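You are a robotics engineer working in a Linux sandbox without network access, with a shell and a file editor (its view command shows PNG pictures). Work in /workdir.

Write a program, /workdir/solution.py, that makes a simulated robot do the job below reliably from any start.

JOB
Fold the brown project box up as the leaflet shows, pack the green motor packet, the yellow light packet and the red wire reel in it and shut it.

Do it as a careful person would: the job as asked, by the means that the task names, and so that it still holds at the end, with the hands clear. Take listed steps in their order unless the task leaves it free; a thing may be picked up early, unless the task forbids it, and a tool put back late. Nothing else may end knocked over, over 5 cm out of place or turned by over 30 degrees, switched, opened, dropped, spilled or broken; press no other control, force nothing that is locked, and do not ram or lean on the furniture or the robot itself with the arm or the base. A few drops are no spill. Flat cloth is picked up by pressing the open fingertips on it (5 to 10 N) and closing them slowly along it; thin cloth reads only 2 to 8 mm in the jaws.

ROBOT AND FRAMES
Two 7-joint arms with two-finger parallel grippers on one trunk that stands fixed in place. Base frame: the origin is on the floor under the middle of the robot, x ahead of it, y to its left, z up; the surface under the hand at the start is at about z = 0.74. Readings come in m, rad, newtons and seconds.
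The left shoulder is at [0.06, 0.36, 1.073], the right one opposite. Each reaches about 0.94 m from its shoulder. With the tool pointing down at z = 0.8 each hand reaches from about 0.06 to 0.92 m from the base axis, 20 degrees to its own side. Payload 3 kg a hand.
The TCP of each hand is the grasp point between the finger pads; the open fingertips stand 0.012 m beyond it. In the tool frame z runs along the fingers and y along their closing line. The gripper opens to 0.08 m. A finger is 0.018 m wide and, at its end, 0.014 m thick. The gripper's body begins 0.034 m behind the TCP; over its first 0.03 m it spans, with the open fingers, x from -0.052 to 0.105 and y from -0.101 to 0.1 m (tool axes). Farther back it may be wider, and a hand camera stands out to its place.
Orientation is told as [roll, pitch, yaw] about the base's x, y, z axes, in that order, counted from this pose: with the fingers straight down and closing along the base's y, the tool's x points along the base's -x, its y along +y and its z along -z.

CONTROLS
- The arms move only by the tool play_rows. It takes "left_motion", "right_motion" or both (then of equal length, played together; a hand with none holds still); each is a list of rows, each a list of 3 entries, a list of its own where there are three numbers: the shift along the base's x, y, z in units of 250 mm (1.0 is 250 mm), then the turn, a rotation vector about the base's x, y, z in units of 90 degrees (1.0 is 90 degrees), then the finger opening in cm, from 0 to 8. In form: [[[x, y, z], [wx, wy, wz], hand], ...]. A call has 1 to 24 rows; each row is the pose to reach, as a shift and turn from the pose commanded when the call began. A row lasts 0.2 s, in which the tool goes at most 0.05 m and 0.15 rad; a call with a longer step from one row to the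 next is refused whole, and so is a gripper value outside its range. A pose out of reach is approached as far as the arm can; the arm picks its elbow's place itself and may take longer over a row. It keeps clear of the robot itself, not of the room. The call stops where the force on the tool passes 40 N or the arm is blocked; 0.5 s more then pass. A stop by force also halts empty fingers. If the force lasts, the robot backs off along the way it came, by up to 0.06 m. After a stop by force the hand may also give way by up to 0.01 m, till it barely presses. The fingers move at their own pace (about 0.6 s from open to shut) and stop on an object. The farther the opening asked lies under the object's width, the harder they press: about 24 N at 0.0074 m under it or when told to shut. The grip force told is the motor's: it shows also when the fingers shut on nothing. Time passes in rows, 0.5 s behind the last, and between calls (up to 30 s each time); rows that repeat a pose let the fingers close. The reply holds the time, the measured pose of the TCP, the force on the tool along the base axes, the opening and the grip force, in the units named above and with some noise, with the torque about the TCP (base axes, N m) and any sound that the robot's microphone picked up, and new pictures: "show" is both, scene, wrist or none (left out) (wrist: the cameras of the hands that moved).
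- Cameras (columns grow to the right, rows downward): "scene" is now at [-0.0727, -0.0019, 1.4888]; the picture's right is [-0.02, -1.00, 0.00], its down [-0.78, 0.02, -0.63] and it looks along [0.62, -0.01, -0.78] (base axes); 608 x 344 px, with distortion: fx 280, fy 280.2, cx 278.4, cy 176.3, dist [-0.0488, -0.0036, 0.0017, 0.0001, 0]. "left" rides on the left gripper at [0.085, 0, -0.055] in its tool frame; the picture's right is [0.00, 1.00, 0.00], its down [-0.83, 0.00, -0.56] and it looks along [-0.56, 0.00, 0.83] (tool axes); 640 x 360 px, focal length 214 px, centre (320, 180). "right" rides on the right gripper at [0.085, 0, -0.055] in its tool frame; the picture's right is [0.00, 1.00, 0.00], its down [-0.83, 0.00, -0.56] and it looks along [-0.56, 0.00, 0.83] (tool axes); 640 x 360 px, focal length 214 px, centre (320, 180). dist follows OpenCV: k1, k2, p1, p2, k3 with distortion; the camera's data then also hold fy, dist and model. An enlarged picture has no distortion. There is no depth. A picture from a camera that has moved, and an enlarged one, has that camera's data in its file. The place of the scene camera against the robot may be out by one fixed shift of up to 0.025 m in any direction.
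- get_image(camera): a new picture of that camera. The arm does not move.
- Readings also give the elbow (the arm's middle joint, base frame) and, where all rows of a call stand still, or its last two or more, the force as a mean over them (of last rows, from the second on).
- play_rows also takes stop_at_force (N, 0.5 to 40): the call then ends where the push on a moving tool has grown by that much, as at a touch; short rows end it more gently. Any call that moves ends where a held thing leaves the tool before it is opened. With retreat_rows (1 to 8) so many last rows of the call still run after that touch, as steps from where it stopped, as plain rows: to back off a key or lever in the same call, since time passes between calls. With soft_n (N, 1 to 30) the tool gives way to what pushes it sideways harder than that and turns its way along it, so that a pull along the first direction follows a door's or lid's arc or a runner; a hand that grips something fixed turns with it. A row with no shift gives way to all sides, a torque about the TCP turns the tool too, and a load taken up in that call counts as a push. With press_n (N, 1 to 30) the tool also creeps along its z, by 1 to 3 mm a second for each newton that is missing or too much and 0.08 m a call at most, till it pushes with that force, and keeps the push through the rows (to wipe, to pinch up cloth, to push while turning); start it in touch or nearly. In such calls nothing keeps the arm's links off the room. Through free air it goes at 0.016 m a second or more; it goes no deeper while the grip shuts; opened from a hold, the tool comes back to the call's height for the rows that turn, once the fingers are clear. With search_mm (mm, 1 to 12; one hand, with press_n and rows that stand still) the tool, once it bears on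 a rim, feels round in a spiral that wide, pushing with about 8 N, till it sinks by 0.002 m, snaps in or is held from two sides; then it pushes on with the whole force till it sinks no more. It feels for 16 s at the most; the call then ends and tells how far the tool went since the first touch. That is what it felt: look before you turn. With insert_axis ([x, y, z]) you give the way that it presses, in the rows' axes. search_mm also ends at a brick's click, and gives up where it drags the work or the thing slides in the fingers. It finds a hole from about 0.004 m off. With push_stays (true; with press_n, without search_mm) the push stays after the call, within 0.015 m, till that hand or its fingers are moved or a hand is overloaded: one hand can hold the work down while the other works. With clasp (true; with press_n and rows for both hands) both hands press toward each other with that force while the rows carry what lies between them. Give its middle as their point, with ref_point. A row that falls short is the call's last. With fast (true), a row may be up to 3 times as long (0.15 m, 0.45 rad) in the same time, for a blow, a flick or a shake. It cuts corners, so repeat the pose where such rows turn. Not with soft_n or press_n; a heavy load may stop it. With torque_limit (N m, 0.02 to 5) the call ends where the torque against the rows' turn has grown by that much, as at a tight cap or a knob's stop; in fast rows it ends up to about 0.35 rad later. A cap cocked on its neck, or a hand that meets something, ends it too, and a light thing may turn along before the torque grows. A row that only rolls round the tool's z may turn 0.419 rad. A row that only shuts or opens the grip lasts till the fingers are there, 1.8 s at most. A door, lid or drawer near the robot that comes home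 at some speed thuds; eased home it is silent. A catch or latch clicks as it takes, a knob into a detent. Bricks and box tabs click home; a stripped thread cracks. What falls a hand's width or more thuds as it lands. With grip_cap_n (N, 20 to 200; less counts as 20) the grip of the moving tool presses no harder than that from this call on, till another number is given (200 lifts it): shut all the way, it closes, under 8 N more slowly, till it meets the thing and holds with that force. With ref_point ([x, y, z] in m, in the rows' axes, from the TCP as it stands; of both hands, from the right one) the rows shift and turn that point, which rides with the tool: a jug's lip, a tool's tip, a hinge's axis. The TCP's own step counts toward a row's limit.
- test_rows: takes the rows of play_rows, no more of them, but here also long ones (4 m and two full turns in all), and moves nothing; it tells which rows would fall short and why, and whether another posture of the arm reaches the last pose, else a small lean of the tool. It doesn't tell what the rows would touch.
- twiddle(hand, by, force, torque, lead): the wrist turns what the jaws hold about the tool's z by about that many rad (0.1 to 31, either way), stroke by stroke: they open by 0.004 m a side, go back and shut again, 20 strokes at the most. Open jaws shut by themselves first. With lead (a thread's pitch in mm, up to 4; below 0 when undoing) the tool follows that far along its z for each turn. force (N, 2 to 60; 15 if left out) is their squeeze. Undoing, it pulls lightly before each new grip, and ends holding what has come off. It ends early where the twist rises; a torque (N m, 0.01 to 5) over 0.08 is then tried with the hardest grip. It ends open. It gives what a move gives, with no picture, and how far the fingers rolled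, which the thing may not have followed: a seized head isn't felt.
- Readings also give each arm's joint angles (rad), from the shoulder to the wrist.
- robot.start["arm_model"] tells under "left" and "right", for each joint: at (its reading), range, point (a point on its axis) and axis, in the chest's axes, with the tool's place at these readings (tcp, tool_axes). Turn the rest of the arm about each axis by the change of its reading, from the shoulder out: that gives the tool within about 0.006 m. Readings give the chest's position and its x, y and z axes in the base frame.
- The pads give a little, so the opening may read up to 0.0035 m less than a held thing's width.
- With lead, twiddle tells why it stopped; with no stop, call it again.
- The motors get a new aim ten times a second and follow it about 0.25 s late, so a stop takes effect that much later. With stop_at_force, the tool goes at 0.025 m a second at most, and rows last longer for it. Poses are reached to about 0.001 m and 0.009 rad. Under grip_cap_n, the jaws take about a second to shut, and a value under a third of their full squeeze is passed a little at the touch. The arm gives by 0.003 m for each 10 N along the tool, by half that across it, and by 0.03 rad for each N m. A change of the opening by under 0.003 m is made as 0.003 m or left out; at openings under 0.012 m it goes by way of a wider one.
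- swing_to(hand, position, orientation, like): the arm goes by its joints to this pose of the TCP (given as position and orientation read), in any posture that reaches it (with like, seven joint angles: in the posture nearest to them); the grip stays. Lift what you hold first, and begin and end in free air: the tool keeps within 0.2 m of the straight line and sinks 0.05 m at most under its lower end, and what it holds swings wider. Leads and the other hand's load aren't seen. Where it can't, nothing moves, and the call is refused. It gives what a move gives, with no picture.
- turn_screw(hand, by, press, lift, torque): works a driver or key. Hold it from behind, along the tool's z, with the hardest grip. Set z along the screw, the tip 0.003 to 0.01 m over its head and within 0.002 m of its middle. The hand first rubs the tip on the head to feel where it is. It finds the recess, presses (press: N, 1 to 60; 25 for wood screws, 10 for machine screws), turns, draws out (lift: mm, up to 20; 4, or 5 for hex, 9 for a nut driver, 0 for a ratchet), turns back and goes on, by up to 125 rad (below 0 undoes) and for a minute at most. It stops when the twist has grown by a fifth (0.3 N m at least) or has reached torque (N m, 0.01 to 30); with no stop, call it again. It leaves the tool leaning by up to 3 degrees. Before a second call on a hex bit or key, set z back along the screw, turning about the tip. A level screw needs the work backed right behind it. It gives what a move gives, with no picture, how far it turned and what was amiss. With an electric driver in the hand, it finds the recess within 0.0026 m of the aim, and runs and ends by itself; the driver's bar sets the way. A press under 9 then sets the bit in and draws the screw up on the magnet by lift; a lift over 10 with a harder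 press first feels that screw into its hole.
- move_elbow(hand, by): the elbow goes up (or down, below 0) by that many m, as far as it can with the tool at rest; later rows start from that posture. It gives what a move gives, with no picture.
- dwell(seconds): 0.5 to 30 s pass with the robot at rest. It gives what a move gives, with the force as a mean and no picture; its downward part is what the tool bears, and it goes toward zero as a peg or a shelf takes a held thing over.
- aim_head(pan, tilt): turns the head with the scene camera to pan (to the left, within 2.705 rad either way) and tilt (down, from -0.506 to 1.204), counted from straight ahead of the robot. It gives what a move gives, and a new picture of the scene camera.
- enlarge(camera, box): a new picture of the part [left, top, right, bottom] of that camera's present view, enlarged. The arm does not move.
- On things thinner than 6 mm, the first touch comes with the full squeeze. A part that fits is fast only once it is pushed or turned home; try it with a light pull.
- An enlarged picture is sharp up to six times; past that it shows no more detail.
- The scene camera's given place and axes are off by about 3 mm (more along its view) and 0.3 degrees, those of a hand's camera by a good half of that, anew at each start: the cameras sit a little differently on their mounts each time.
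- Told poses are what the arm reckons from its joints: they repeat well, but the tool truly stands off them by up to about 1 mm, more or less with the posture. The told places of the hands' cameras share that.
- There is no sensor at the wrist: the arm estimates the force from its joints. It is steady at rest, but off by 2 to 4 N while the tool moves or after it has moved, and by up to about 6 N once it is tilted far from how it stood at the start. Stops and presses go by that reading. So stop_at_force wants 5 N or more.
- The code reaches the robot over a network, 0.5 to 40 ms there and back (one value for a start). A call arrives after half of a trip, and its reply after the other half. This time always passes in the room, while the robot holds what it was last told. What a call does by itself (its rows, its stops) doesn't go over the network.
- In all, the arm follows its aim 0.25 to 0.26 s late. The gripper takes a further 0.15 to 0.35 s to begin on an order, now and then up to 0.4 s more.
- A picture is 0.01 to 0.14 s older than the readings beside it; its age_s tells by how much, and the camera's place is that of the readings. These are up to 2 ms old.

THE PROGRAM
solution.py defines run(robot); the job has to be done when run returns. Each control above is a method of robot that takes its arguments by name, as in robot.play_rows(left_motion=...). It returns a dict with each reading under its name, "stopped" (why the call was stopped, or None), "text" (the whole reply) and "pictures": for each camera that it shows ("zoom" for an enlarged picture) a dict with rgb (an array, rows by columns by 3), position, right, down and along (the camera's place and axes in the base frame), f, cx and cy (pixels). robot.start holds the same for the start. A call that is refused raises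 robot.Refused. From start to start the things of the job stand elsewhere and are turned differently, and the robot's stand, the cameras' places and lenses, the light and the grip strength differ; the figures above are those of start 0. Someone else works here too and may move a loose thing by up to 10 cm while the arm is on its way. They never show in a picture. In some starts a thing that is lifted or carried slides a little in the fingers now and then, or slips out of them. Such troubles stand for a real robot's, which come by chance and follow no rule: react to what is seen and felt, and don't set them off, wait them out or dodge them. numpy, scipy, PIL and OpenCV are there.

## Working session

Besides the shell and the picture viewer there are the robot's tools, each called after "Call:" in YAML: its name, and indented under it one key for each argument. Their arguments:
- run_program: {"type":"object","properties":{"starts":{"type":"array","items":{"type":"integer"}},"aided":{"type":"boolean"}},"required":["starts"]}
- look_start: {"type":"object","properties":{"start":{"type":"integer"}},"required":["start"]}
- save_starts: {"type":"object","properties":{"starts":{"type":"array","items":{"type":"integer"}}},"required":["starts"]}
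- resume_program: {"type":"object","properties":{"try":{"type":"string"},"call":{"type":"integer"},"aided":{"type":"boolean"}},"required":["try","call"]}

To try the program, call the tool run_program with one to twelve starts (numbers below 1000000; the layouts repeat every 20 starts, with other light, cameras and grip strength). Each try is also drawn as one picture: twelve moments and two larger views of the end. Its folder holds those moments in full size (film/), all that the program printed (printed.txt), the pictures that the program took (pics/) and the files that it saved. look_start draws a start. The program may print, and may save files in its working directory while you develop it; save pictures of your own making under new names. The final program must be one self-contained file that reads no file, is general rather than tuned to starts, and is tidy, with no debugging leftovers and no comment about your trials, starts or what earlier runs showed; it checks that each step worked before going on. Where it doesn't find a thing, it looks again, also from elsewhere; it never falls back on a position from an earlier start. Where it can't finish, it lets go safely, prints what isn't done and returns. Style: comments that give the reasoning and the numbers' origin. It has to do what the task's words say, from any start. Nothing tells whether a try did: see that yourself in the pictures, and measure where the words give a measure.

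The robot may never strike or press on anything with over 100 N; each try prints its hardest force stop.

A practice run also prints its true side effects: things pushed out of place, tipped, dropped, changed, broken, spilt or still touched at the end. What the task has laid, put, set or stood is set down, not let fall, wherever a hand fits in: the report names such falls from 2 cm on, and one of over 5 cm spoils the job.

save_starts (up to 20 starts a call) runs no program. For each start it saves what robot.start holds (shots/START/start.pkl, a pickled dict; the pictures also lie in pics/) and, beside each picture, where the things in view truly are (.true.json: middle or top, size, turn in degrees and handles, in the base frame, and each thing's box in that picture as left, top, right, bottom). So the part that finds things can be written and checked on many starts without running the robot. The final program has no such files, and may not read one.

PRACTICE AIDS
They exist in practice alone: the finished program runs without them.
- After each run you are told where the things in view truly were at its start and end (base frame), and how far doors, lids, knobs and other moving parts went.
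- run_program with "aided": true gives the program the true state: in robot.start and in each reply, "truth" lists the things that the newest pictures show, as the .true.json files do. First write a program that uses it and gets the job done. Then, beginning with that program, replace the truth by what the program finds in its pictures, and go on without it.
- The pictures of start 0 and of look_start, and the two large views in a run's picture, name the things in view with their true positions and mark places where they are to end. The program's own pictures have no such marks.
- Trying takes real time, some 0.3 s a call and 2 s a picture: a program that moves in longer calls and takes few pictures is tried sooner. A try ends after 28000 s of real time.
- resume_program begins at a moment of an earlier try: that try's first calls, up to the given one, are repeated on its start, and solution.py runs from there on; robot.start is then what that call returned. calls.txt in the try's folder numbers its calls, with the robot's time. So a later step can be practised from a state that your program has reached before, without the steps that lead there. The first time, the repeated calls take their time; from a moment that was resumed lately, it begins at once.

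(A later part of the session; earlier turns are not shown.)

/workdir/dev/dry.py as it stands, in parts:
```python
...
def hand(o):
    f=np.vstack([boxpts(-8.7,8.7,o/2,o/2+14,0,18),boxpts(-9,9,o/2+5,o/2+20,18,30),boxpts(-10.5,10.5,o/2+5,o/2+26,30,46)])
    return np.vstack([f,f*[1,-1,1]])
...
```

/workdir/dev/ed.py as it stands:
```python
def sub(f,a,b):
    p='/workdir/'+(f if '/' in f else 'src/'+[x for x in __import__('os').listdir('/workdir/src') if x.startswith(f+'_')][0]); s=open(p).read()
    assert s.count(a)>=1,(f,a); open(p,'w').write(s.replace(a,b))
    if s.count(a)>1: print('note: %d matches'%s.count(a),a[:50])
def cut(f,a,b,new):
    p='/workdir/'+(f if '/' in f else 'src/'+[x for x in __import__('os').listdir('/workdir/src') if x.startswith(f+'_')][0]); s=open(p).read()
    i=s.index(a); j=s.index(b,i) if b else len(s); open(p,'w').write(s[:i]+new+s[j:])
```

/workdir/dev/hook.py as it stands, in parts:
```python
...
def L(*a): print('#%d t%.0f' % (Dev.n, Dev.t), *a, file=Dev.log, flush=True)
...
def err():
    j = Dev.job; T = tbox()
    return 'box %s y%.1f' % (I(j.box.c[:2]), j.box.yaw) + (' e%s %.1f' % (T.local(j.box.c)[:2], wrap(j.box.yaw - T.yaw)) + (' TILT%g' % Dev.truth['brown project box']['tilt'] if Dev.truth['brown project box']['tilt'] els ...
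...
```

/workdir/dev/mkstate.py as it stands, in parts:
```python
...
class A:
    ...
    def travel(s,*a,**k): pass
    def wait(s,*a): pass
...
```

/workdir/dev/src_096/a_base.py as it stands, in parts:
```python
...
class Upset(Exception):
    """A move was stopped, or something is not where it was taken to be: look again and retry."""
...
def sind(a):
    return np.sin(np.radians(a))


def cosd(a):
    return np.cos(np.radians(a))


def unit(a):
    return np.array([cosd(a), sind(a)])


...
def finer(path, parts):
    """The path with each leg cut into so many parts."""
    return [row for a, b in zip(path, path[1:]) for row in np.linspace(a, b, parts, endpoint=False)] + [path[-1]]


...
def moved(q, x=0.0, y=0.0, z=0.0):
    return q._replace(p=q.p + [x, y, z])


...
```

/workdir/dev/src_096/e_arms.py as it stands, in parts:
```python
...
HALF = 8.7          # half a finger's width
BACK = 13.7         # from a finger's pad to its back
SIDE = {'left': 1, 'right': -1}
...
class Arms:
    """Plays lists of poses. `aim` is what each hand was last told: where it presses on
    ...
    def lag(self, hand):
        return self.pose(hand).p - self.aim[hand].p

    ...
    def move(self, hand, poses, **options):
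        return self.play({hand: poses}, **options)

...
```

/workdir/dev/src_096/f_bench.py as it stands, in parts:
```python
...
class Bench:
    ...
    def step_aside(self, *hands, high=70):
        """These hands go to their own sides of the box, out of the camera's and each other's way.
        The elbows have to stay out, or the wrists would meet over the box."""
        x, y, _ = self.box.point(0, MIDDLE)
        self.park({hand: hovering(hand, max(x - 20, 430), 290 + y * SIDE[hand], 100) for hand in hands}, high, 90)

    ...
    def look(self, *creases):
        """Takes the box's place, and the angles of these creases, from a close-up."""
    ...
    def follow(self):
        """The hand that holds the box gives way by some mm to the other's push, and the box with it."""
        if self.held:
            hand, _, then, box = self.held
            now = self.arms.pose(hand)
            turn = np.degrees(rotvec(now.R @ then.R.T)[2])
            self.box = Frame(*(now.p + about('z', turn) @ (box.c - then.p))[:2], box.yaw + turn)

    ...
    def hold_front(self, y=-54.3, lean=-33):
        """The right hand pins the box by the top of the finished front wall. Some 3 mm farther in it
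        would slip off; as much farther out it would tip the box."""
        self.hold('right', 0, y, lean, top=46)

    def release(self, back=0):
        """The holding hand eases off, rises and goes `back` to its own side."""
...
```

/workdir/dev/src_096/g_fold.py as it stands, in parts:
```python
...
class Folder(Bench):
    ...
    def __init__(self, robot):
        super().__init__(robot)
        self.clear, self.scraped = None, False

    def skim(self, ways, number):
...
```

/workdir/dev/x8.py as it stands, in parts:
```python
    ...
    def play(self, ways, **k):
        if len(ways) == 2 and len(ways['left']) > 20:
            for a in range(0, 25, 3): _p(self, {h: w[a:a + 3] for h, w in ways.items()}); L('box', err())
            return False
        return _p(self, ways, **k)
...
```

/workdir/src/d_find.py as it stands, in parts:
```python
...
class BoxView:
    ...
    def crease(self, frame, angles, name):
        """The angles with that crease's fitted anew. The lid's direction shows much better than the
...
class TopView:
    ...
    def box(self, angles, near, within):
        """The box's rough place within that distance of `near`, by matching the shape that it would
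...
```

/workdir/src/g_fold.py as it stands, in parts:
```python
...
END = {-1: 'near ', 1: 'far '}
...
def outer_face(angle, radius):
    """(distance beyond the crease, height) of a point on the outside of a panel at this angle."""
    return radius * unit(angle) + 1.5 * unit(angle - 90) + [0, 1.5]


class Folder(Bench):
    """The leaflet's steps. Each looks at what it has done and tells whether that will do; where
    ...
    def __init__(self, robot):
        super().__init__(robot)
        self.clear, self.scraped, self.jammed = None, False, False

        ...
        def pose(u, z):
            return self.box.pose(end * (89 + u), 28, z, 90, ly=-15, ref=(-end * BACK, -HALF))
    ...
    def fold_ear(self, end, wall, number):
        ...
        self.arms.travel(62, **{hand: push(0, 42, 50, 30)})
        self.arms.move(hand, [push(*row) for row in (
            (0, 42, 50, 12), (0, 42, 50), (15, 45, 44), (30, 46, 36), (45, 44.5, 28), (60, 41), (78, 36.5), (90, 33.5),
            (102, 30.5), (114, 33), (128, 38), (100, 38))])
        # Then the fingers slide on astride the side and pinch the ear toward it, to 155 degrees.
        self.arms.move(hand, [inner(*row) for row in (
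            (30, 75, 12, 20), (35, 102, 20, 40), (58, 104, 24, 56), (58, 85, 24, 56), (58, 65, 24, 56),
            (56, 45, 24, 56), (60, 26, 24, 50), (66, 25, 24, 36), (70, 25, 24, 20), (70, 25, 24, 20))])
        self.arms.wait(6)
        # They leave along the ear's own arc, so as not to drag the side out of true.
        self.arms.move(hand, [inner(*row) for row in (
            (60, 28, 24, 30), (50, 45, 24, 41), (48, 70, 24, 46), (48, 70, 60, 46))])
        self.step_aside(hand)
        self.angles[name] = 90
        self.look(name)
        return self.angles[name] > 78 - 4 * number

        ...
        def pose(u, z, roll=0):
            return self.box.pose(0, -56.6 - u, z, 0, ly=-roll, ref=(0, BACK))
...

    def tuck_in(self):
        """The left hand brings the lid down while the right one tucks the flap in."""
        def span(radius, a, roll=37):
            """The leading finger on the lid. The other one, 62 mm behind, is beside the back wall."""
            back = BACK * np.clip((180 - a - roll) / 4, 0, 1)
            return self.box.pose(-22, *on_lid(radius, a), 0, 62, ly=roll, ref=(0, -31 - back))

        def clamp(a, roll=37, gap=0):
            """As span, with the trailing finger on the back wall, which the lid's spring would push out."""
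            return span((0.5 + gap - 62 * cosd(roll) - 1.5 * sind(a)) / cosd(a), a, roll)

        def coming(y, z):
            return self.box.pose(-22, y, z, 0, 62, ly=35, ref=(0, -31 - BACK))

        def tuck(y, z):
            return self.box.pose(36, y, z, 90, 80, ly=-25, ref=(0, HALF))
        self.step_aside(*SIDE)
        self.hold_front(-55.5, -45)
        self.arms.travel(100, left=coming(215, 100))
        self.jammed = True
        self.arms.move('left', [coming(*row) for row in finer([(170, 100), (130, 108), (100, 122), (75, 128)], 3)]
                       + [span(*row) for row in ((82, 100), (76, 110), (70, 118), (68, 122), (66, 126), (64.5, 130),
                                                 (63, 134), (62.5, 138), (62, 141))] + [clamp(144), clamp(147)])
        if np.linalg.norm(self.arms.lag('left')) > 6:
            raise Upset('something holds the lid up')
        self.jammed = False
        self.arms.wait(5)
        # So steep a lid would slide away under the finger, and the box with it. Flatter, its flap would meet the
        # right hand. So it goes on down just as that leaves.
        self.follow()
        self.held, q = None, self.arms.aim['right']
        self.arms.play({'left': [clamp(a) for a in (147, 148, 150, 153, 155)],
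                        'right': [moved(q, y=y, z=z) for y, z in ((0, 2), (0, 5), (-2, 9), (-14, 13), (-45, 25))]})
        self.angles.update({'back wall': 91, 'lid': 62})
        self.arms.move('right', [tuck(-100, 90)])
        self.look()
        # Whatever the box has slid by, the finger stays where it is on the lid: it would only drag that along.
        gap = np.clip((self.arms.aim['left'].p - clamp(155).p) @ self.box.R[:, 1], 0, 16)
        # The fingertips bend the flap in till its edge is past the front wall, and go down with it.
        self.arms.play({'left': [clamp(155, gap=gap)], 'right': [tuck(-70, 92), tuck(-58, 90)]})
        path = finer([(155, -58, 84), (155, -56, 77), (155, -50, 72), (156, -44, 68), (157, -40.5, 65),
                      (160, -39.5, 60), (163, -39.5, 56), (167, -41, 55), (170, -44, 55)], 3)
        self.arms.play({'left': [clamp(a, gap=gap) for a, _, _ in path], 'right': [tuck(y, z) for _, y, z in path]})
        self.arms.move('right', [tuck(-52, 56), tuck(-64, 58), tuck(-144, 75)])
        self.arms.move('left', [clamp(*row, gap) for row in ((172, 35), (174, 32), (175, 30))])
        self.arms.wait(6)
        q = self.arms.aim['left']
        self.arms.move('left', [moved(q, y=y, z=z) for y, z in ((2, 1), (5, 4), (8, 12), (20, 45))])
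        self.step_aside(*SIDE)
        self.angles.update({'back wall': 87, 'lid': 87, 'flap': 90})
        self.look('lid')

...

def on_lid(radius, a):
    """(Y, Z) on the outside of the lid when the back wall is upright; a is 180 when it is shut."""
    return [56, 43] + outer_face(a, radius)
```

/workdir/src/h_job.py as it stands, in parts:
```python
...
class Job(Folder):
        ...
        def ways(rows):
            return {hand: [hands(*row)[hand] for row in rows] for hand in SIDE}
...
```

```bash
cd /workdir; sed 's/ l\[.*//; s/WT95 IW84 //; s/nBE[0-9]* //; s/fBE[0-9]* //' runs/102_start1021/log.txt | grep -v "stops so far" | cut -c1-170 | paste - - | sed 's/\t#[0-9]* t[0-9]* box box [-0-9,]* y[-0-9.]*//' | head -50
```

```text
#358 t668 == shut the box	#359 t670     l -14,334,100 o80 F1,0,0 r -25,-246,100 o80 F-1,0,1 BW42 Li16 Fp55 nW93 fW96 
#360 t672     l -15,335,100 o80 F-1,1,0 r 0,-49,66 o80 F-3,0,0 BW42 Li16 Fp55 nW93 fW96 	#361 t672 look box 523,-50 y0.9 e[-0.2  0.4] -0.1 sh0.89 mis170  | 
#362 t675     l -15,335,100 o80 F-1,1,-1 r 1,-48,51 o80 F-3,0,21 BW42 Li16 Fp55 nW93 fW96 	#363 t675 look box 523,-50 y0.8 e[0.2 0.2] -0.2 sh0.87 mis187  | 
#364 t679     l -21,252,74 o62 F-1,0,2 r 0,-49,51 o80 F-4,1,21 BW42 Li16 Fp55 nW93 fW96 	#365 t680     l -22,167,83 o62 F-1,0,0 r 1,-48,51 o80 F-3,1,22 BW45 Li16 Fp55 nW93 fW96 
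#365 t680 box box 523,-50 y0.8 e[0.2 0.2] -0.2 TILT1 tilt 1 WT 95.0 FW 89.3	#366 t681     l -21,157,87 o62 F-1,0,0 r 1,-48,51 o80 F-3,1,21 BW49 Li16 Fp55 nW93 fW96 
#366 t681 box box 523,-50 y0.8 e[0.2 0.2] -0.2 TILT1 tilt 1 WT 95.0 FW 89.4	#367 t682     l -22,147,92 o62 F0,2,1 r 1,-48,51 o80 F-3,1,22 BW54 Li17 Fp55 nW93 fW96 
#367 t682 box box 523,-50 y0.8 e[0.2 0.2] -0.2 TILT1 tilt 1 WT 95.0 FW 89.4	#368 t682     l -22,137,97 o62 F0,-1,2 r 1,-49,51 o80 F-3,1,21 BW58 Li18 Fp55 nW93 fW96 
#368 t682 box box 523,-50 y0.8 e[0.2 0.2] -0.2 TILT1 tilt 1 WT 95.0 FW 89.4	#369 t683     l -21,129,99 o62 F0,0,1 r 1,-48,51 o80 F-3,1,21 BW61 Li19 Fp55 nW93 fW96 
#369 t683 box box 523,-50 y0.8 e[0.2 0.2] -0.2 TILT1 tilt 1 WT 95.0 FW 89.4	#370 t684     l -23,120,101 o62 F-1,0,1 r 1,-48,51 o80 F-3,1,22 BW64 Li20 Fp55 nW93 fW96 
#370 t684 box box 523,-50 y0.8 e[0.2 0.2] -0.2 TILT1 tilt 1 WT 95.0 FW 89.4	#371 t685     l -23,112,102 o62 F-1,1,0 r 1,-48,51 o80 F-3,1,21 BW68 Li20 Fp55 nW93 fW96 
#371 t685 box box 523,-50 y0.8 e[0.2 0.2] -0.2 TILT1 tilt 1 WT 95.0 FW 89.4	#372 t685     l -22,79,98 o62 F-1,0,0 r 1,-48,51 o80 F-3,0,22 BW80 Li24 Fp55 nW93 fW96 
#372 t685 box box 523,-50 y0.8 e[0.2 0.2] -0.2 TILT1 tilt 1 WT 95.0 FW 89.4	#373 t686     l -22,68,90 o62 F-1,1,1 r 1,-48,51 o80 F-2,0,21 BW86 Li26 Fp55 nW93 fW96 
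#373 t686 box box 523,-50 y0.8 e[0.2 0.2] -0.2 tilt 0 WT 95.0 FW 89.4	#374 t687     l -22,61,81 o62 F1,2,3 r 1,-48,51 o80 F-3,0,22 BW90 Li27 Fp55 nW93 fW96 
#374 t687 box box 523,-50 y0.8 e[0.2 0.2] -0.2 tilt 0 WT 95.0 FW 89.4	#375 t688     l -23,57,76 o62 F-1,1,4 r 0,-48,51 o80 F-3,0,22 BW91 Li31 Fp55 nW93 fW96 
#375 t688 box box 523,-50 y0.8 e[0.2 0.2] -0.2 tilt 0 WT 95.0 FW 89.4	#376 t688     l -23,54,72 o62 F-2,1,3 r 0,-48,51 o80 F-3,-1,21 BW91 Li35 Fp55 nW93 fW96 
#376 t688 box box 523,-50 y0.8 e[0.2 0.2] -0.2 tilt 0 WT 95.0 FW 89.3	#377 t689     l -22,52,69 o62 F0,-1,5 r 0,-48,51 o80 F-3,0,21 BW91 Li38 Fp55 nW93 fW96 
#377 t689 box box 523,-50 y0.8 e[0.2 0.2] -0.2 tilt 0 WT 95.0 FW 89.3	#378 t690     l -22,50,65 o62 F-1,1,4 r 0,-48,51 o80 F-3,0,21 BW91 Li42 Fp55 nW93 fW96 
#378 t690 box box 523,-50 y0.8 e[0.2 0.2] -0.2 tilt 0 WT 95.0 FW 89.3	#379 t690     l -22,47,61 o62 F-2,-1,2 r 0,-48,51 o80 F-3,0,21 BW91 Li46 Fp55 nW93 fW96 
#379 t690 box box 523,-50 y0.8 e[0.2 0.2] -0.2 tilt 0 WT 95.0 FW 89.3	#380 t691     l -21,49,63 o62 F-2,0,3 r -2,-40,47 o80 F-3,1,9 BW91 Li44 Fp55 nW93 fW96 
#380 t691 box box 523,-50 y0.8 e[-0.4  9.2] -2.2 tilt 0 WT 95.0 FW 89.3	#381 t692     l -20,50,64 o62 F-2,3,4 r -1,-33,43 o80 F-2,-2,1 BW91 Li43 Fp67 nW93 fW96 
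#381 t692 box box 523,-50 y0.8 e[ 1.  16.1] -2.2 tilt 0 WT 95.0 FW 89.3	#382 t693     l -20,49,60 o62 F-1,0,2 r -1,-33,44 o80 F-2,-1,1 BW91 Li46 Fp62 nW93 fW96 
#382 t693 box box 523,-50 y0.8 e[ 1.  16.1] -2.2 tilt 0 WT 95.0 FW 89.3	
```

```bash
cd /workdir && cat > /tmp/e3.py <<'EOF'
exec(open('/workdir/dev/ed.py').read())
cut('g', '''    def tuck_in''', '''        self.arms.wait(6)
        q = self.arms.aim['left']''', '''    def tuck_in(self):
        """The left hand brings the lid down while the right one tucks the flap in."""
        def span(a, radius, roll=37, behind=0):
            """The leading finger's pad so far up the lid; on a steep lid, it is its back that touches."""
            back = BACK * (a + roll < 180)
            y, z = on_lid(radius + back, a)
            return self.box.pose(-22, y + behind, z, 0, 62, ly=roll, ref=(0, -31 - back))

        def clamp(a, roll=37, gap=0):
            """As span, with the trailing finger on the back wall, which the lid's spring would push out."""
            return span(a, (0.5 + gap - 62 * cosd(roll) - 1.5 * sind(a)) / cosd(a), roll)

        def coming(y, z):
            return self.box.pose(-22, y, z, 0, 62, ly=35, ref=(0, -31 - BACK))

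        def tuck(y, z):
            return self.box.pose(36, y, z, 90, 80, ly=-25, ref=(0, HALF))
        self.release()
        self.step_aside(*SIDE)
        self.hold_front(-55.5, -45)
        self.arms.travel(100, left=coming(215, 100))
        # The finger only ever slides down the lid: the other way, its friction would tip the box from under the right
        # hand. A lid that has been down before is too limp to draw the back wall up, so the trailing finger does that.
        self.jammed, behind = True, 14 * self.limp
        self.arms.move('left', [coming(*row) for row in finer([(170, 100), (130, 108), (100, 122), (75, 128)], 3)]
                       + [span(a, radius, behind=behind) for a, radius in (
                           (100, 70), (110, 65), (118, 61), (124, 59), (130, 58), (135, 57), (139, 56.5), (143, 56.3),
                           (147, 56.3))] + [span(147, 56.3, behind=share * behind) for share in (0.7, 0.3, 0)])
        if np.linalg.norm(self.arms.lag('left')) > 6:
            raise Upset('something holds the lid up')
        self.jammed, self.limp = False, True
        self.arms.wait(5)
        # So steep a lid would slide away under the finger, and the box with it. Flatter, its flap would meet the
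        # right hand. So it goes on down just as that leaves.
        self.follow()
        self.held, q = None, self.arms.aim['right']
        self.arms.play({'left': [span(a, 56.3) for a in (147, 148, 150)] + [clamp(153), clamp(155)],
                        'right': [moved(q, y=y, z=z) for y, z in ((0, 2), (0, 5), (-2, 9), (-14, 13), (-45, 25))]})
        self.angles.update({'back wall': 91, 'lid': 62})
        self.arms.move('right', [tuck(-100, 90)])
        self.look()
        # Whatever the box has slid by, the finger stays where it is on the lid: it would only drag that along.
        gap = np.clip((self.arms.aim['left'].p - clamp(155).p) @ self.box.R[:, 1], 0, 16)
        # The fingertips bend the flap in till its edge is past the front wall, and go down with it. Their push closes
        # some 0.6 of the gap again.
        self.arms.play({'left': [clamp(155, gap=gap)], 'right': [tuck(-70, 92), tuck(-58, 90)]})
        path = finer([(155, -58, 84, 0), (155, -56, 77, 0), (155, -50, 72, 0.2), (156, -44, 68, 0.4),
                      (157, -40.5, 65, 0.6), (160, -39.5, 60, 0.6), (163, -39.5, 56, 0.6), (167, -41, 55, 0.6),
                      (170, -44, 55, 0.6)], 3)
        self.arms.play({'left': [clamp(row[0], gap=gap) for row in path],
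                        'right': [tuck(y + share * gap, z) for _, y, z, share in path]})
        self.arms.move('right', [tuck(-52, 56), tuck(-64, 58), tuck(-144, 75)])
        self.arms.move('left', [clamp(*row, gap) for row in ((172, 35), (174, 32), (175, 30))])
''')
sub('g', "self.clear, self.scraped, self.jammed = None, False, False", "self.clear, self.scraped = None, False\n        self.jammed = self.limp = False")
EOF
python3 /tmp/e3.py && cat > dev/x10.py <<'EOF'

_p10 = Arms.play
def play10(self, ways, **k):
    if len(ways) == 2 and len(ways['left']) > 20:
        for a in range(0, 25, 3): _p10(self, {h: w[a:a + 3] for h, w in ways.items()}); L('box', err())
        return False
    r = _p10(self, ways, **k)
    return r
Arms.play = play10
EOF
dev/build "from=093_start1021:shut,093_start1022:shut,093_start1024:shut" v=1 extra=x10.py
cat > dev/lz <<'EOF'
#!/bin/bash
sed 's/ l\[.*//; s/WT[0-9]* IW[0-9]* //; s/nBE[0-9]* //; s/fBE[0-9]* //; s/ o[0-9]* F/ F/g' runs/$1*/log.txt | grep -v "stops so far" | cut -c1-150 | awk '/ box box /{printf " %s %s\n", $7 $8, $9; next} {printf "%s%s", (NR>1?"\n":""), $0} END{print ""}' | grep -v '^$'
EOF
chmod +x dev/lz
```

```text
/workdir/runs/093_start1021/state_358_shut_the_box.b64
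/workdir/runs/093_start1022/state_345_shut_the_box.b64
/workdir/runs/093_start1024/state_336_shut_the_box.b64
1724 lines
```

Call:
resume_program:
  try: "093_start1021"
  call: 358
  aided: true

```text
start 1021: the program ran to its end; ended at 750 s after 41 calls; force stops 0; side effects: none; picture: runs/103_start1021/film.png
truly, at the start (base frame, m): brown project box middle [0.623, 0.042, 0.741], turned 93.0 degrees; green motor packet middle [0.709, 0.278, 0.75], turned -125.0 degrees; brown project box inside top [0.621, 0.042, 0.743], turned 93.0 degrees; yellow light packet middle [0.505, 0.264, 0.749], turned 68.0 degrees; red wire reel middle [0.423, -0.247, 0.75], turned 168.0 degrees; brown project box left side middle [0.63, -0.068, 0.741], turned to 0.0 degrees (shut 90.0, open 0.0); brown project box left front ear middle [0.71, -0.063, 0.741], turned to -0.0 degrees (shut 90.0, open 0.0); brown project box left back ear middle [0.552, -0.073, 0.741], turned to 0.0 degrees (shut 90.0, open 0.0); deck spacer middle [0.586, 0.52, 0.766], turned 90.0 degrees; brass thumb nut middle [0.526, 0.52, 0.754], turned 90.0 degrees; rover battery middle [0.466, 0.527, 0.755], turned -90.0 degrees; brown project box right back ear middle [0.539, 0.148, 0.741], turned to 0.0 degrees (shut 90.0, open 0.0); brown project box left lid wing middle [0.475, -0.067, 0.741], turned to 0.0 degrees (shut 90.0, open 0.0); deck spacer middle [0.586, 0.57, 0.766], turned 90.0 degrees; brown project box right side middle [0.616, 0.153, 0.741], turned to 0.0 degrees (shut 90.0, open 0.0); brass thumb nut middle [0.526, 0.57, 0.754], turned 90.0 degrees
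truly, at the end (base frame, m): brown project box middle [0.523, -0.053, 0.741], turned 1.0 degrees; rover battery middle [0.466, 0.527, 0.755], turned -90.0 degrees; brass thumb nut middle [0.526, 0.52, 0.754], turned 90.0 degrees; deck spacer middle [0.586, 0.52, 0.766], turned 90.0 degrees; brass thumb nut middle [0.526, 0.57, 0.754], turned 90.0 degrees; rover battery middle [0.466, 0.595, 0.755], turned -90.0 degrees; rover parts board middle [0.521, 0.595, 0.752], turned -90.0 degrees; brown project box wall top middle [0.524, -0.107, 0.784], turned to 94.9 degrees (shut 90.0, open 0.0); brown project box front wall middle [0.524, -0.11, 0.763], turned to 89.4 degrees (shut 90.0, open 0.0); brown project box inner wall middle [0.524, -0.103, 0.763], turned to 84.1 degrees (shut 90.0, open 0.0); brown project box lid flap middle [0.524, -0.098, 0.767], turned to 86.2 degrees (shut 90.0, open 0.0); rover deck middle [0.706, 0.606, 0.763], turned 0.0 degrees; brown project box left side middle [0.435, -0.055, 0.763], turned to 91.4 degrees (shut 90.0, open 0.0); brown project box left lid wing middle [0.439, -0.05, 0.769], turned to 91.9 degrees (shut 90.0, open 0.0); brown project box lid middle [0.523, -0.046, 0.784], turned to 93.2 degrees (shut 90.0, open 0.0); brown project box right lid wing middle [0.606, -0.046, 0.769], turned to 94.6 degrees (shut 90.0, open 0.0)
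truly, parts that move: brown project box left side turns from 90 (shut) to 0 (open) degrees: 0 at the start, 0 to 91.5 on the way, 91.4 at the end; brown project box left front ear turns from 90 (shut) to 0 (open) degrees: -0 at the start, -0 to -0 on the way, -0 at the end; brown project box left back ear turns from 90 (shut) to 0 (open) degrees: 0 at the start, 0 to 90.3 on the way, 89.4 at the end; brown project box right back ear turns from 90 (shut) to 0 (open) degrees: 0 at the start, 0 to 90.7 on the way, 89.4 at the end; brown project box left lid wing turns from 90 (shut) to 0 (open) degrees: 0 at the start, 0 to 93.4 on the way, 91.9 at the end; brown project box right side turns from 90 (shut) to 0 (open) degrees: 0 at the start, 0 to 91.5 on the way, 91.5 at the end; brown project box wall top turns from 90 (shut) to 0 (open) degrees: 95 at the start, 94.9 to 95 on the way, 94.9 at the end; brown project box front wall turns from 90 (shut) to 0 (open) degrees: 89.4 at the start, 89.3 to 89.4 on the way, 89.4 at the end
```

```bash
cd /workdir; dev/lz 103 | head -60
```

```text
#358 t668 == shut the box
#359 t670     l -15,335,100 F0,0,0 r -25,-246,100 F-1,0,1 BW42 Li16 Fp55 nW93 fW96 
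#360 t672     l -15,335,100 F-1,1,1 r 0,-49,66 F-4,0,0 BW42 Li16 Fp55 nW93 fW96 
#361 t672 look box 523,-49 y0.9 e[-0.1  0.5] -0.1 sh0.89 mis173  | 
#362 t675     l -15,334,100 F-1,0,1 r 1,-48,51 F-3,1,22 BW42 Li16 Fp55 nW93 fW96 
#363 t675 look box 523,-50 y0.8 e[0.1 0.3] -0.2 sh0.87 mis181  | 
#364 t679     l -21,253,74 F-1,0,2 r 1,-48,51 F-3,2,22 BW42 Li16 Fp55 nW93 fW96 
#365 t684     l -22,35,58 F-1,-2,4 r 1,-48,51 F-2,1,21 BW91 Li56 Fp55 nW93 fW96 
#366 t690     l -22,35,58 F-1,-2,3 r 1,-48,51 F-2,1,21 BW91 Li56 Fp55 nW93 fW96 
#367 t692     l -21,34,51 F-2,0,4 r 0,-91,68 F-4,-1,0 BW91 Li63 Fp55 nW93 fW96 
#368 t694     l -21,36,51 F-2,1,4 r 36,-105,85 F-3,1,2 BW91 Li63 Fp55 nW93 fW96 
#369 t694 look box 523,-52 y0.8 e[0.2 0.7] -0.2 sh0.65 mis141  | 
#370 t695     l -21,35,50 F-2,0,3 r 36,-67,86 F-3,-1,1 BW91 Li64 Fp55 nW93 fW96 
#371 t697     l -21,35,50 F-2,1,2 r 35,-64,75 F-4,-1,1 BW90 Li64 Fp58 nW93 fW96  e[0.20.7] -0.2
#372 t698     l -21,35,50 F-2,2,2 r 36,-60,69 F-6,-2,1 BW90 Li66 Fp73 nW93 fW96  e[0.2 -0.3]
#373 t699     l -21,34,50 F-3,4,4 r 36,-55,65 F-3,-3,1 BW88 Li68 Fp87 nW93 fW96  e[0.2 -1.3]
#374 t700     l -21,36,48 F0,3,5 r 36,-51,61 F-4,-4,2 BW84 Li73 Fp94 nW93 fW96  e[0.2 -1.3]
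#375 t701     l -21,35,47 F-1,3,8 r 37,-49,58 F-2,-4,3 BW84 Li74 Fp102 nW93 fW96  e[0.2 -1.3]
#376 t702     l -21,35,44 F-2,3,8 r 36,-48,53 F-3,-4,2 BW85 Li76 Fp106 nW93 fW96  e[0.2 -1.3]
#377 t704     l -21,35,41 F-1,3,7 r 36,-49,51 F-3,-4,2 BW85 Li79 Fp104 nW92 fW95  e[0.2 -1.3]
#378 t705     l -21,35,38 F-1,3,7 r 36,-53,50 F-1,-4,2 BW86 Li82 Fp95 nW92 fW95  e[0.2 -1.3]
#379 t705     l -21,35,38 F0,3,7 r 37,-53,50 F-2,-3,2 BW86 Li82 Fp92 nW92 fW95  e[0.2 -1.3]
#380 t707     l -21,35,38 F1,2,5 r 35,-152,70 F-3,1,1 BW86 Li82 Fp92 nW92 fW95 
#381 t708     l -21,35,35 F0,0,3 r 36,-150,70 F-4,1,1 BW87 Fp90 nW92 fW95 
#382 t714     l -21,35,35 F0,0,2 r 36,-150,70 F-4,1,1 BW87 Fp90 nW92 fW95 
#383 t716     l -21,54,80 F-1,1,2 r 36,-150,70 F-3,0,0 BW87 Fp90 nW92 fW95 
#384 t720     l -14,337,100 F-1,-1,0 r -24,-243,99 F-1,1,1 BW87 Fp90 nW92 fW95 
#385 t722     l 86,453,240 F-1,1,1 r -24,-244,99 F-1,1,1 BW87 Fp90 nW92 fW95 
#390 t727     l -14,336,100 F-1,0,1 r -24,-244,99 F-1,1,1 BW87 Fp90 nW92 fW95 
#391 t727 look box 523,-53 y1.2 e[0.8 1. ] 0.2 sh0.94 mis1 Li=88/88 | BW87 Fp90 nW92 fW95
#392 t730     l -14,336,100 F0,1,0 r 1,-45,69 F-2,0,2 BW87 Fp90 nW92 fW95 
#393 t732     l -15,335,100 F0,-1,0 r 0,-47,46 F-5,-3,15 BW87 Fp86 nW92 fW95 
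#394 t744     l -15,335,100 F0,-1,0 r 0,-47,46 F-4,-2,14 BW87 Fp86 nW92 fW95 
#395 t745     l -15,335,100 F1,0,0 r 0,-47,69 F-1,1,2 BW87 Fp86 nW92 fW95 
#396 t747     l -15,335,100 F-1,1,1 r -26,-246,100 F-2,1,1 BW87 Fp86 nW92 fW95 
#397 t747 look box 523,-53 y1.0 e[0.2 0.4] 0.0 sh0.95 mis0 Li=91/93 | BW87 Fp86 nW92 fW95
#398 t750     l -65,454,230 F0,-1,2 r -79,-346,229 F-1,1,2 BW87 Fp86 nW92 fW95 
#399 t750 FINAL box 523,-53 y1.0 e[0.2 0.4] 0.0 BW87 Fp86 nW92 fW95 [('37,-12,13', 0), ('-38,-12,12', 0), ('0,33,13', 0)]
```

```bash
cd /workdir && cat > dev/x10.py <<'EOF'

_p10 = Arms.play
ONCE = [1]
def play10(self, ways, **k):
    if len(ways) == 2 and len(ways['left']) > 20 and ONCE:
        ONCE.pop(); ways = dict(ways, right=[moved(q, y=-11 * min(1, i / 12)) for i, q in enumerate(ways['right'])])
    elif len(ways) == 1 and len(ways.get('left', [])) > 18 and not ONCE and not k:
        for a in range(4, len(ways['left']), 2): _p10(self, {'left': ways['left'][a:a + 2] if a > 4 else ways['left'][:6]}); L('box', err())
        return False
    return _p10(self, ways, **k)
Arms.play = play10
EOF
dev/build "from=093_start1021:shut,093_start1022:shut,093_start1024:shut" v=1 extra=x10.py
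```

```text
/workdir/runs/093_start1021/state_358_shut_the_box.b64
/workdir/runs/093_start1022/state_345_shut_the_box.b64
/workdir/runs/093_start1024/state_336_shut_the_box.b64
1726 lines
```

Call:
resume_program:
  try: "093_start1021"
  call: 358
  aided: true

```text
start 1021: the program ran to its end; ended at 1005 s after 184 calls; force stops 0; side effects: none; picture: runs/104_start1021/film.png
truly, at the start (base frame, m): brown project box middle [0.623, 0.042, 0.741], turned 93.0 degrees; green motor packet middle [0.709, 0.278, 0.75], turned -125.0 degrees; brown project box inside top [0.621, 0.042, 0.743], turned 93.0 degrees; yellow light packet middle [0.505, 0.264, 0.749], turned 68.0 degrees; red wire reel middle [0.423, -0.247, 0.75], turned 168.0 degrees; brown project box left side middle [0.63, -0.068, 0.741], turned to 0.0 degrees (shut 90.0, open 0.0); brown project box left front ear middle [0.71, -0.063, 0.741], turned to -0.0 degrees (shut 90.0, open 0.0); brown project box left back ear middle [0.552, -0.073, 0.741], turned to 0.0 degrees (shut 90.0, open 0.0); deck spacer middle [0.586, 0.52, 0.766], turned 90.0 degrees; brass thumb nut middle [0.526, 0.52, 0.754], turned 90.0 degrees; rover battery middle [0.466, 0.527, 0.755], turned -90.0 degrees; brown project box right back ear middle [0.539, 0.148, 0.741], turned to 0.0 degrees (shut 90.0, open 0.0); brown project box left lid wing middle [0.475, -0.067, 0.741], turned to 0.0 degrees (shut 90.0, open 0.0); deck spacer middle [0.586, 0.57, 0.766], turned 90.0 degrees; brown project box right side middle [0.616, 0.153, 0.741], turned to 0.0 degrees (shut 90.0, open 0.0); brass thumb nut middle [0.526, 0.57, 0.754], turned 90.0 degrees
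truly, at the end (base frame, m): brown project box middle [0.541, -0.131, 0.742], turned 11.0 degrees; green motor packet middle [0.579, -0.134, 0.753], turned -79.0 degrees; brown project box inside top [0.541, -0.129, 0.743], turned 11.0 degrees; yellow light packet middle [0.505, -0.146, 0.752], turned 100.0 degrees; red wire reel middle [0.535, -0.097, 0.753], turned 136.0 degrees; rover battery middle [0.466, 0.527, 0.755], turned -90.0 degrees; brass thumb nut middle [0.526, 0.52, 0.754], turned 90.0 degrees; deck spacer middle [0.586, 0.52, 0.766], turned 90.0 degrees; brass thumb nut middle [0.526, 0.57, 0.754], turned 90.0 degrees; rover battery middle [0.466, 0.595, 0.755], turned -90.0 degrees; brown project box wall top middle [0.551, -0.184, 0.784], turned to 95.0 degrees (shut 90.0, open 0.0); rover parts board middle [0.521, 0.595, 0.752], turned -90.0 degrees; brown project box front wall middle [0.552, -0.187, 0.763], turned to 89.3 degrees (shut 90.0, open 0.0); brown project box inner wall middle [0.551, -0.18, 0.763], turned to 84.0 degrees (shut 90.0, open 0.0); brown project box left side middle [0.455, -0.147, 0.763], turned to 91.7 degrees (shut 90.0, open 0.0); brown project box lid flap middle [0.531, -0.078, 0.884], turned to 54.8 degrees (shut 90.0, open 0.0)
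truly, parts that move: brown project box left side turns from 90 (shut) to 0 (open) degrees: 0 at the start, 0 to 91.9 on the way, 91.7 at the end; brown project box left front ear turns from 90 (shut) to 0 (open) degrees: -0 at the start, -0 to -0 on the way, -0 at the end; brown project box left back ear turns from 90 (shut) to 0 (open) degrees: 0 at the start, 0 to 103.7 on the way, 90.4 at the end; brown project box right back ear turns from 90 (shut) to 0 (open) degrees: 0 at the start, 0 to 104.4 on the way, 90.8 at the end; brown project box left lid wing turns from 90 (shut) to 0 (open) degrees: 0 at the start, 0 to 168.3 on the way, 99.7 at the end; brown project box right side turns from 90 (shut) to 0 (open) degrees: 0 at the start, 0 to 91.8 on the way, 91.7 at the end; brown project box wall top turns from 90 (shut) to 0 (open) degrees: 95 at the start, 94.9 to 95.1 on the way, 95 at the end; brown project box front wall turns from 90 (shut) to 0 (open) degrees: 89.4 at the start, 89.3 to 89.7 on the way, 89.3 at the end
While trying to shut the box: the box is not where it was.
While trying to shut the box: the left hand fell short of its aim.
While trying to shut the box: something holds the lid up.
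While trying to shut the box: the left hand fell short of its aim.
While trying to shut the box: the fingers found nothing to hold down.
Not done: shut the box.
```

```bash
cd /workdir; dev/lz 104 | tail -n +12 | head -70
```

```text
#369 t692 look box 523,-51 y0.8 e[0.3 0.9] -0.2 sh0.64 mis142  | 
#370 t694     l -22,34,50 F-2,0,4 r 36,-65,86 F-4,1,2 BW91 Li63 Fp55 nW93 fW96 
#371 t699     l -21,35,43 F-2,3,15 r 36,-61,51 F-3,0,2 BW87 Li74 Fp81 nW93 fW96 
#372 t700     l -21,35,43 F-2,4,16 r 36,-62,51 F-3,0,1 BW87 Li74 Fp79 nW93 fW96 
#373 t701     l -22,34,36 F1,-1,1 r 36,-151,71 F-2,1,2 BW90 Li80 Fp55 nW93 fW96 
#374 t702     l -21,34,36 F-2,0,3 r 36,-149,71 F-3,1,2 BW91 Li83 Fp46 nW93 fW96 
#375 t709     l -21,34,36 F-2,-1,3 r 36,-149,71 F-3,1,2 BW91 Li83 Fp46 nW93 fW96 
#376 t711 MOVED brown project box [0.523, -0.054, 0.741] [0.526, -0.078, 0.741]
#376 t711 MOVED yellow light packet [0.486, -0.067, 0.752] [0.491, -0.095, 0.752]
#376 t711 MOVED red wire reel [0.523, -0.021, 0.753] [0.521, -0.045, 0.753]
#376 t711     l -14,79,81 F-1,1,2 r 18,-128,71 F-2,0,1 BW65 Li56 Fp46 nW93 fW96 
#377 t715     l 33,360,100 F0,-1,2 r -57,-213,99 F-1,0,2 BW65 Li56 Fp46 nW93 fW96 
#378 t718     l 148,461,240 F1,2,1 r -57,-213,99 F-1,1,2 BW65 Li49 Fp46 nW93 fW96 
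#383 t723     l 33,360,100 F1,-1,0 r -57,-213,99 F-1,1,1 BW65 Li49 Fp46 nW93 fW96 
#384 t723 look box 523,-51 y0.8 e[ 1.5 27. ] -8.2 sh0.62 mis3561 Li=87/49 | BW65 Li49 Fp46 nW93 fW96
#384 t723 PRINT While trying to shut the box: the box is not where it was.
#385 t726     l 33,360,110 F0,0,1 r -57,-213,99 F-1,1,1 BW65 Li49 Fp46 nW93 fW96 
#386 t728     l 33,360,110 F0,0,1 r -56,-213,109 F0,1,0 BW65 Li49 Fp46 nW93 fW96 
#387 t730     l 0,483,230 F1,0,2 r -125,-306,229 F-2,1,1 BW65 Li49 Fp46 nW93 fW96 
#393 t730 look box 526,-78 y8.4 e[0.1 0.3] -0.6 sh0.81 mis204 Li=42/49 BW=54/65 | BW65 Li49 Fp46 nW93 fW96
#394 t734     l 27,334,101 F0,0,2 r -64,-240,99 F-2,1,0 BW52 Li49 Fp46 nW93 fW96 
#395 t737     l 26,334,100 F0,1,1 r 0,-49,66 F-3,-1,1 BW52 Li49 Fp46 nW93 fW96 
#396 t737 look box 526,-78 y8.5 e[0.2 0.3] -0.5 sh0.73 mis307  | 
#397 t740     l 26,334,101 F0,1,1 r 1,-49,51 F-3,1,22 BW52 Li49 Fp46 nW93 fW96 
#398 t740 look box 526,-78 y8.5 e[0.3 0. ] -0.5 sh0.72 mis413  | 
#399 t744     l -20,252,74 F0,-2,2 r 1,-48,51 F-3,0,23 BW52 Li49 Fp46 nW93 fW96 
#400 t746     l -21,146,92 F3,-1,2 r 1,-49,51 F-3,1,22 BW52 Li49 Fp46 nW93 fW96  e[0.30. ]
#401 t747     l -20,129,99 F-1,-1,-1 r 1,-49,51 F-3,1,23 BW52 Li49 Fp46 nW93 fW96  e[0.30. ]
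#402 t748     l -20,112,103 F1,-1,1 r 1,-49,51 F-3,1,23 BW52 Li49 Fp46 nW93 fW96  e[0.30. ]
#403 t748     l -21,80,92 F1,0,3 r 1,-49,51 F-3,1,23 BW59 Li55 Fp46 nW93 fW96  e[0.30. ]
#404 t749     l -21,67,79 F0,0,0 r 1,-49,51 F-3,2,22 BW63 Li62 Fp46 nW93 fW96  e[0.30. ]
#405 t750     l -21,63,75 F-3,4,15 r 0,-43,49 F-2,3,14 BW64 Li63 Fp46 nW93 fW96  e[-0.95.3] -0.5
#406 t751     l -21,61,73 F0,7,27 r -1,-39,46 F-3,1,9 BW66 Li63 Fp46 nW93 fW96  e[-1.29.4] -0.5
#407 t752     l -20,60,72 F0,8,31 r -3,-34,43 F-3,0,2 BW67 Li63 Fp46 nW92 fW96 
#407 t752 SHORT l -20,60,72 F0,8,31 r -3,-34,43 F-3,0,2 lag ['0,0,0']
#407 t752 TEST every row is in reach
#408 t752 PRINT While trying to shut the box: the left hand fell short of its aim.
#409 t755     l -21,67,95 F-2,0,2 r -1,-27,43 F-4,0,2 BW64 Li56 Fp46 nW92 fW96 
#409 t755 SHORT l -21,67,95 F-2,0,2 r -1,-27,43 F-4,0,2 lag ['0,0,0']
#409 t755 TEST every row is in reach
#411 t757     l -21,67,111 F0,-1,1 r -1,-27,43 F-4,0,2 BW60 Li54 Fp46 nW92 fW96 
#412 t760     l -21,67,111 F-1,-1,1 r 0,-27,109 F-4,0,0 BW60 Li55 Fp46 nW92 fW96 
#413 t762     l -21,67,280 F1,-1,0 r 0,-26,110 F-4,0,1 BW52 Li49 Fp46 nW92 fW96 
#415 t768     l 8,506,230 F0,0,1 r -131,-281,230 F-3,2,1 BW52 Li49 Fp46 nW92 fW96 
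#416 t770     l 8,506,230 F-1,0,2 r 17,-307,239 F-2,0,1 BW52 Li49 Fp46 nW92 fW96 
#421 t776     l 8,506,230 F0,1,2 r -130,-281,231 F-1,2,0 BW52 Li49 Fp46 nW92 fW96 
#427 t776 look box 530,-99 y10.0 e[0.2 0.6] -0.0 sh0.93 mis129 Li=46/49 BW=53/52 | BW52 Li49 Fp46 nW92 fW96
#428 t780     l 8,506,230 F1,0,1 r 1,-47,65 F-3,0,1 BW52 Li49 Fp46 nW92 fW96 
#429 t780 look box 530,-99 y10.0 e[0.1 0.9] 0.0 sh0.82 mis190  | 
#430 t783     l 8,506,230 F1,1,1 r 0,-46,50 F-7,1,24 BW52 Li49 Fp46 nW92 fW96 
#431 t783 look box 530,-99 y10.0 e[0.3 0.8] 0.0 sh0.82 mis220  | 
#432 t785     l 31,334,100 F1,1,2 r 0,-46,50 F-8,0,25 BW52 Li48 Fp46 nW92 fW96 
#434 t789     l -140,201,125 F0,-2,2 r 0,-46,50 F-7,2,24 BW51 Li48 Fp46 nW92 fW96 
#435 t794     l -99,63,110 F0,1,-1 r -1,-46,50 F-7,1,24 BW52 Li48 Fp46 nW92 fW96 
#436 t795     l -99,55,110 F0,1,1 r -1,-46,50 F-7,1,24 BW54 Li50 Fp46 nW92 fW96 
#437 t800     l -72,61,110 F3,1,1 r -1,-46,50 F-6,1,24 BW53 Li51 Fp46 nW166 fW96 
#438 t812     l -72,61,109 F3,1,1 r -1,-46,50 F-6,1,24 BW53 Li51 Fp46 nW166 fW96 
#439 t817     l -128,147,135 F1,1,0 r 0,-46,50 F-6,1,24 BW52 Li49 Fp46 nW98 fW96 
#440 t820     l -141,201,125 F1,-1,0 r 0,-46,50 F-6,0,24 BW52 Li48 Fp46 nW98 fW96 
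#441 t822     l 30,334,100 F-1,1,1 r 0,-46,50 F-5,0,24 BW52 Li48 Fp46 nW98 fW96 
#442 t824     l 155,481,240 F0,0,0 r 0,-46,50 F-5,-1,24 BW52 Li48 Fp46 nW98 fW96 
#447 t830     l 30,334,100 F0,0,0 r 0,-46,50 F-5,-1,24 BW52 Li48 Fp46 nW98 fW96 
#448 t830 look box 531,-98 y9.9 e[0.3 1.6] -0.1 sh0.74 mis184 Li=44/48 BW=54/52 nW=84/98 | BW52 Li48 Fp46 nW98 fW96
#449 t833     l 140,201,125 F0,0,0 r 0,-46,50 F-5,-1,23 BW51 Li48 Fp46 nW98 fW96 
#450 t836 TEXT left hand out of reach, approached as far as the arm can: row 11 (row 11: the arm is stretched; short by 0.006 m and 0.0 rad)
#450 t836     l 97,60,111 F-2,1,2 r 0,-46,50 F-4,0,24 BW52 Li49 Fp46 nW98 fW96 
#451 t842     l 70,66,111 F-1,2,-1 r 0,-46,50 F-5,0,24 BW51 Li51 Fp46 nW98 fW167 
#452 t853     l 70,66,111 F-1,1,0 r 0,-46,50 F-4,0,24 BW51 Li51 Fp46 nW98 fW168 
#453 t858     l 138,207,126 F1,-1,0 r -1,-45,50 F-4,1,24 BW52 Li48 Fp46 nW98 fW168 
#454 t860     l 29,341,101 F1,0,0 r -1,-45,50 F-4,1,24 BW52 Li48 Fp46 nW98 fW168 
```

```bash
cd /workdir && cat > /tmp/e4.py <<'EOF'
exec(open('/workdir/dev/ed.py').read())
cut('g', '''        def span(a, radius''', '''        def clamp''', '''        def span(a, radius, wall=91, roll=37):
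            """The leading finger's pad so far up the lid, which is shut at a = 180. On a steep lid its back touches."""
            back = BACK * (a + roll < 180)
            y, z = [56.7, 0] + 43 * unit(wall) + outer_face(a, radius + back)
            return self.box.pose(-22, y, z, 0, 62, ly=roll, ref=(0, -31 - back))

''')
sub('g', "/ cosd(a), roll)", "/ cosd(a), roll=roll)")
cut('g', '''        # The finger only ever slides down''', '''        if np.linalg.norm(self.arms.lag('left')) > 6''', '''        self.jammed = True
        if self.limp:
            # A lid that has been down before would give way with the back wall still leaning out, and the wings
            # would come down on the ears. So it is first pushed close to its crease.
            self.arms.move('left', [moved(span(95, 20, 45), y=15)] + [span(*row) for row in finer([
                (95, 20, 45), (118, 20, 65), (140, 22, 83), (147, 26, 91), (147, 42, 91), (147, 56.3, 91)], 3)])
        else:
            # The finger only slides down the lid: the other way, its friction would tip the box from under the right hand.
            self.arms.move('left', [coming(*row) for row in finer([(170, 100), (130, 108), (100, 122), (75, 128)], 3)]
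                           + [span(*row) for row in ((100, 70), (110, 65), (118, 61), (124, 59), (130, 58), (135, 57),
                                                     (139, 56.5), (143, 56.3), (147, 56.3))])
''')
sub('g', '''        self.arms.move('left', [moved(q, y=y, z=z) for y, z in ((2, 1), (5, 4), (8, 12), (20, 45))])
''', '''        # The hand leaves backward, so that a lid that springs open doesn't push the box off it.
        self.arms.move('left', [moved(q, y=y, z=z) for y, z in ((2, 1), (6, 4), (20, 9), (36, 20), (45, 50))])
''')
cut('g', '''

def on_lid''', None, '''
''')
EOF
python3 /tmp/e4.py && tail -c 300 src/g_fold.py && cat > dev/x10.py <<'EOF'

_p10 = Arms.play
ONCE = [1]
def play10(self, ways, **k):
    if len(ways) == 2 and len(ways['left']) > 20 and ONCE:
        ONCE.pop(); ways = dict(ways, right=[moved(q, y=-11 * min(1, i / 12)) for i, q in enumerate(ways['right'])])
    elif len(ways) == 1 and len(ways.get('left', [])) == 17 and not ONCE and not k:
        for a in range(0, len(ways['left']), 2): _p10(self, {'left': ways['left'][a:a + 2]}); L('box', err())
        return False
    return _p10(self, ways, **k)
Arms.play = play10
_shut = Folder.shut
def shut(self, number):
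    if number > 1: raise StopIteration
    return _shut(self, number)
Folder.shut = shut
EOF
dev/build "from=093_start1021:shut,093_start1022:shut,093_start1024:shut" v=1 extra=x10.py
```

```text
     self.arms.move('right', [moved(q, z=z) for z in (62, 56, 52, 49, 47, 45, 43, 42)])
        self.arms.wait(CREEP)
        self.arms.move('right', [moved(q, z=z) for z in (44, 47, 52, 70)])
        self.step_aside('right')
        self.look('lid')
        return self.angles['lid'] > 86 - number

/workdir/runs/093_start1021/state_358_shut_the_box.b64
/workdir/runs/093_start1022/state_345_shut_the_box.b64
/workdir/runs/093_start1024/state_336_shut_the_box.b64
1730 lines
```

Call:
resume_program:
  try: "093_start1021"
  call: 358
  aided: true

```text
start 1021: the program ran to its end; ended at 757 s after 58 calls; force stops 0; side effects: none; picture: runs/105_start1021/film.png
truly, at the start (base frame, m): brown project box middle [0.623, 0.042, 0.741], turned 93.0 degrees; green motor packet middle [0.709, 0.278, 0.75], turned -125.0 degrees; brown project box inside top [0.621, 0.042, 0.743], turned 93.0 degrees; yellow light packet middle [0.505, 0.264, 0.749], turned 68.0 degrees; red wire reel middle [0.423, -0.247, 0.75], turned 168.0 degrees; brown project box left side middle [0.63, -0.068, 0.741], turned to 0.0 degrees (shut 90.0, open 0.0); brown project box left front ear middle [0.71, -0.063, 0.741], turned to -0.0 degrees (shut 90.0, open 0.0); brown project box left back ear middle [0.552, -0.073, 0.741], turned to 0.0 degrees (shut 90.0, open 0.0); deck spacer middle [0.586, 0.52, 0.766], turned 90.0 degrees; brass thumb nut middle [0.526, 0.52, 0.754], turned 90.0 degrees; rover battery middle [0.466, 0.527, 0.755], turned -90.0 degrees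; brown project box right back ear middle [0.539, 0.148, 0.741], turned to 0.0 degrees (shut 90.0, open 0.0); brown project box left lid wing middle [0.475, -0.067, 0.741], turned to 0.0 degrees (shut 90.0, open 0.0); deck spacer middle [0.586, 0.57, 0.766], turned 90.0 degrees; brown project box right side middle [0.616, 0.153, 0.741], turned to 0.0 degrees (shut 90.0, open 0.0); brass thumb nut middle [0.526, 0.57, 0.754], turned 90.0 degrees
truly, at the end (base frame, m): brown project box middle [0.523, -0.058, 0.741], turned 2.0 degrees; green motor packet middle [0.561, -0.069, 0.753], turned -87.0 degrees; brown project box inside top [0.523, -0.056, 0.743], turned 2.0 degrees; yellow light packet middle [0.486, -0.072, 0.752], turned 93.0 degrees; red wire reel middle [0.522, -0.025, 0.753], turned 127.0 degrees; rover battery middle [0.466, 0.527, 0.755], turned -90.0 degrees; brass thumb nut middle [0.526, 0.52, 0.754], turned 90.0 degrees; deck spacer middle [0.586, 0.52, 0.766], turned 90.0 degrees; brass thumb nut middle [0.526, 0.57, 0.754], turned 90.0 degrees; rover battery middle [0.466, 0.595, 0.755], turned -90.0 degrees; rover parts board middle [0.521, 0.595, 0.752], turned -90.0 degrees; brown project box wall top middle [0.525, -0.111, 0.784], turned to 95.0 degrees (shut 90.0, open 0.0); brown project box front wall middle [0.525, -0.115, 0.763], turned to 89.4 degrees (shut 90.0, open 0.0); brown project box inner wall middle [0.525, -0.107, 0.763], turned to 84.1 degrees (shut 90.0, open 0.0); rover deck middle [0.706, 0.606, 0.763], turned 0.0 degrees; brown project box left side middle [0.434, -0.061, 0.763], turned to 91.5 degrees (shut 90.0, open 0.0)
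truly, parts that move: brown project box left side turns from 90 (shut) to 0 (open) degrees: 0 at the start, 0 to 91.5 on the way, 91.5 at the end; brown project box left front ear turns from 90 (shut) to 0 (open) degrees: -0 at the start, -0 to -0 on the way, -0 at the end; brown project box left back ear turns from 90 (shut) to 0 (open) degrees: 0 at the start, 0 to 90.3 on the way, 89.2 at the end; brown project box right back ear turns from 90 (shut) to 0 (open) degrees: 0 at the start, 0 to 90.7 on the way, 89.2 at the end; brown project box left lid wing turns from 90 (shut) to 0 (open) degrees: 0 at the start, 0 to 93.4 on the way, 93.3 at the end; brown project box right side turns from 90 (shut) to 0 (open) degrees: 0 at the start, 0 to 91.5 on the way, 91.5 at the end; brown project box wall top turns from 90 (shut) to 0 (open) degrees: 95 at the start, 95 to 95 on the way, 95 at the end; brown project box front wall turns from 90 (shut) to 0 (open) degrees: 89.4 at the start, 89.3 to 89.4 on the way, 89.4 at the end
While trying to shut the box: the box is not where it was.
While trying to shut the box: the box is not to be seen.
While trying to shut the box: the box is not to be seen.
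While trying to shut the box: the box is not to be seen.
While trying to shut the box: the box is not to be seen.
Not done: shut the box.
```

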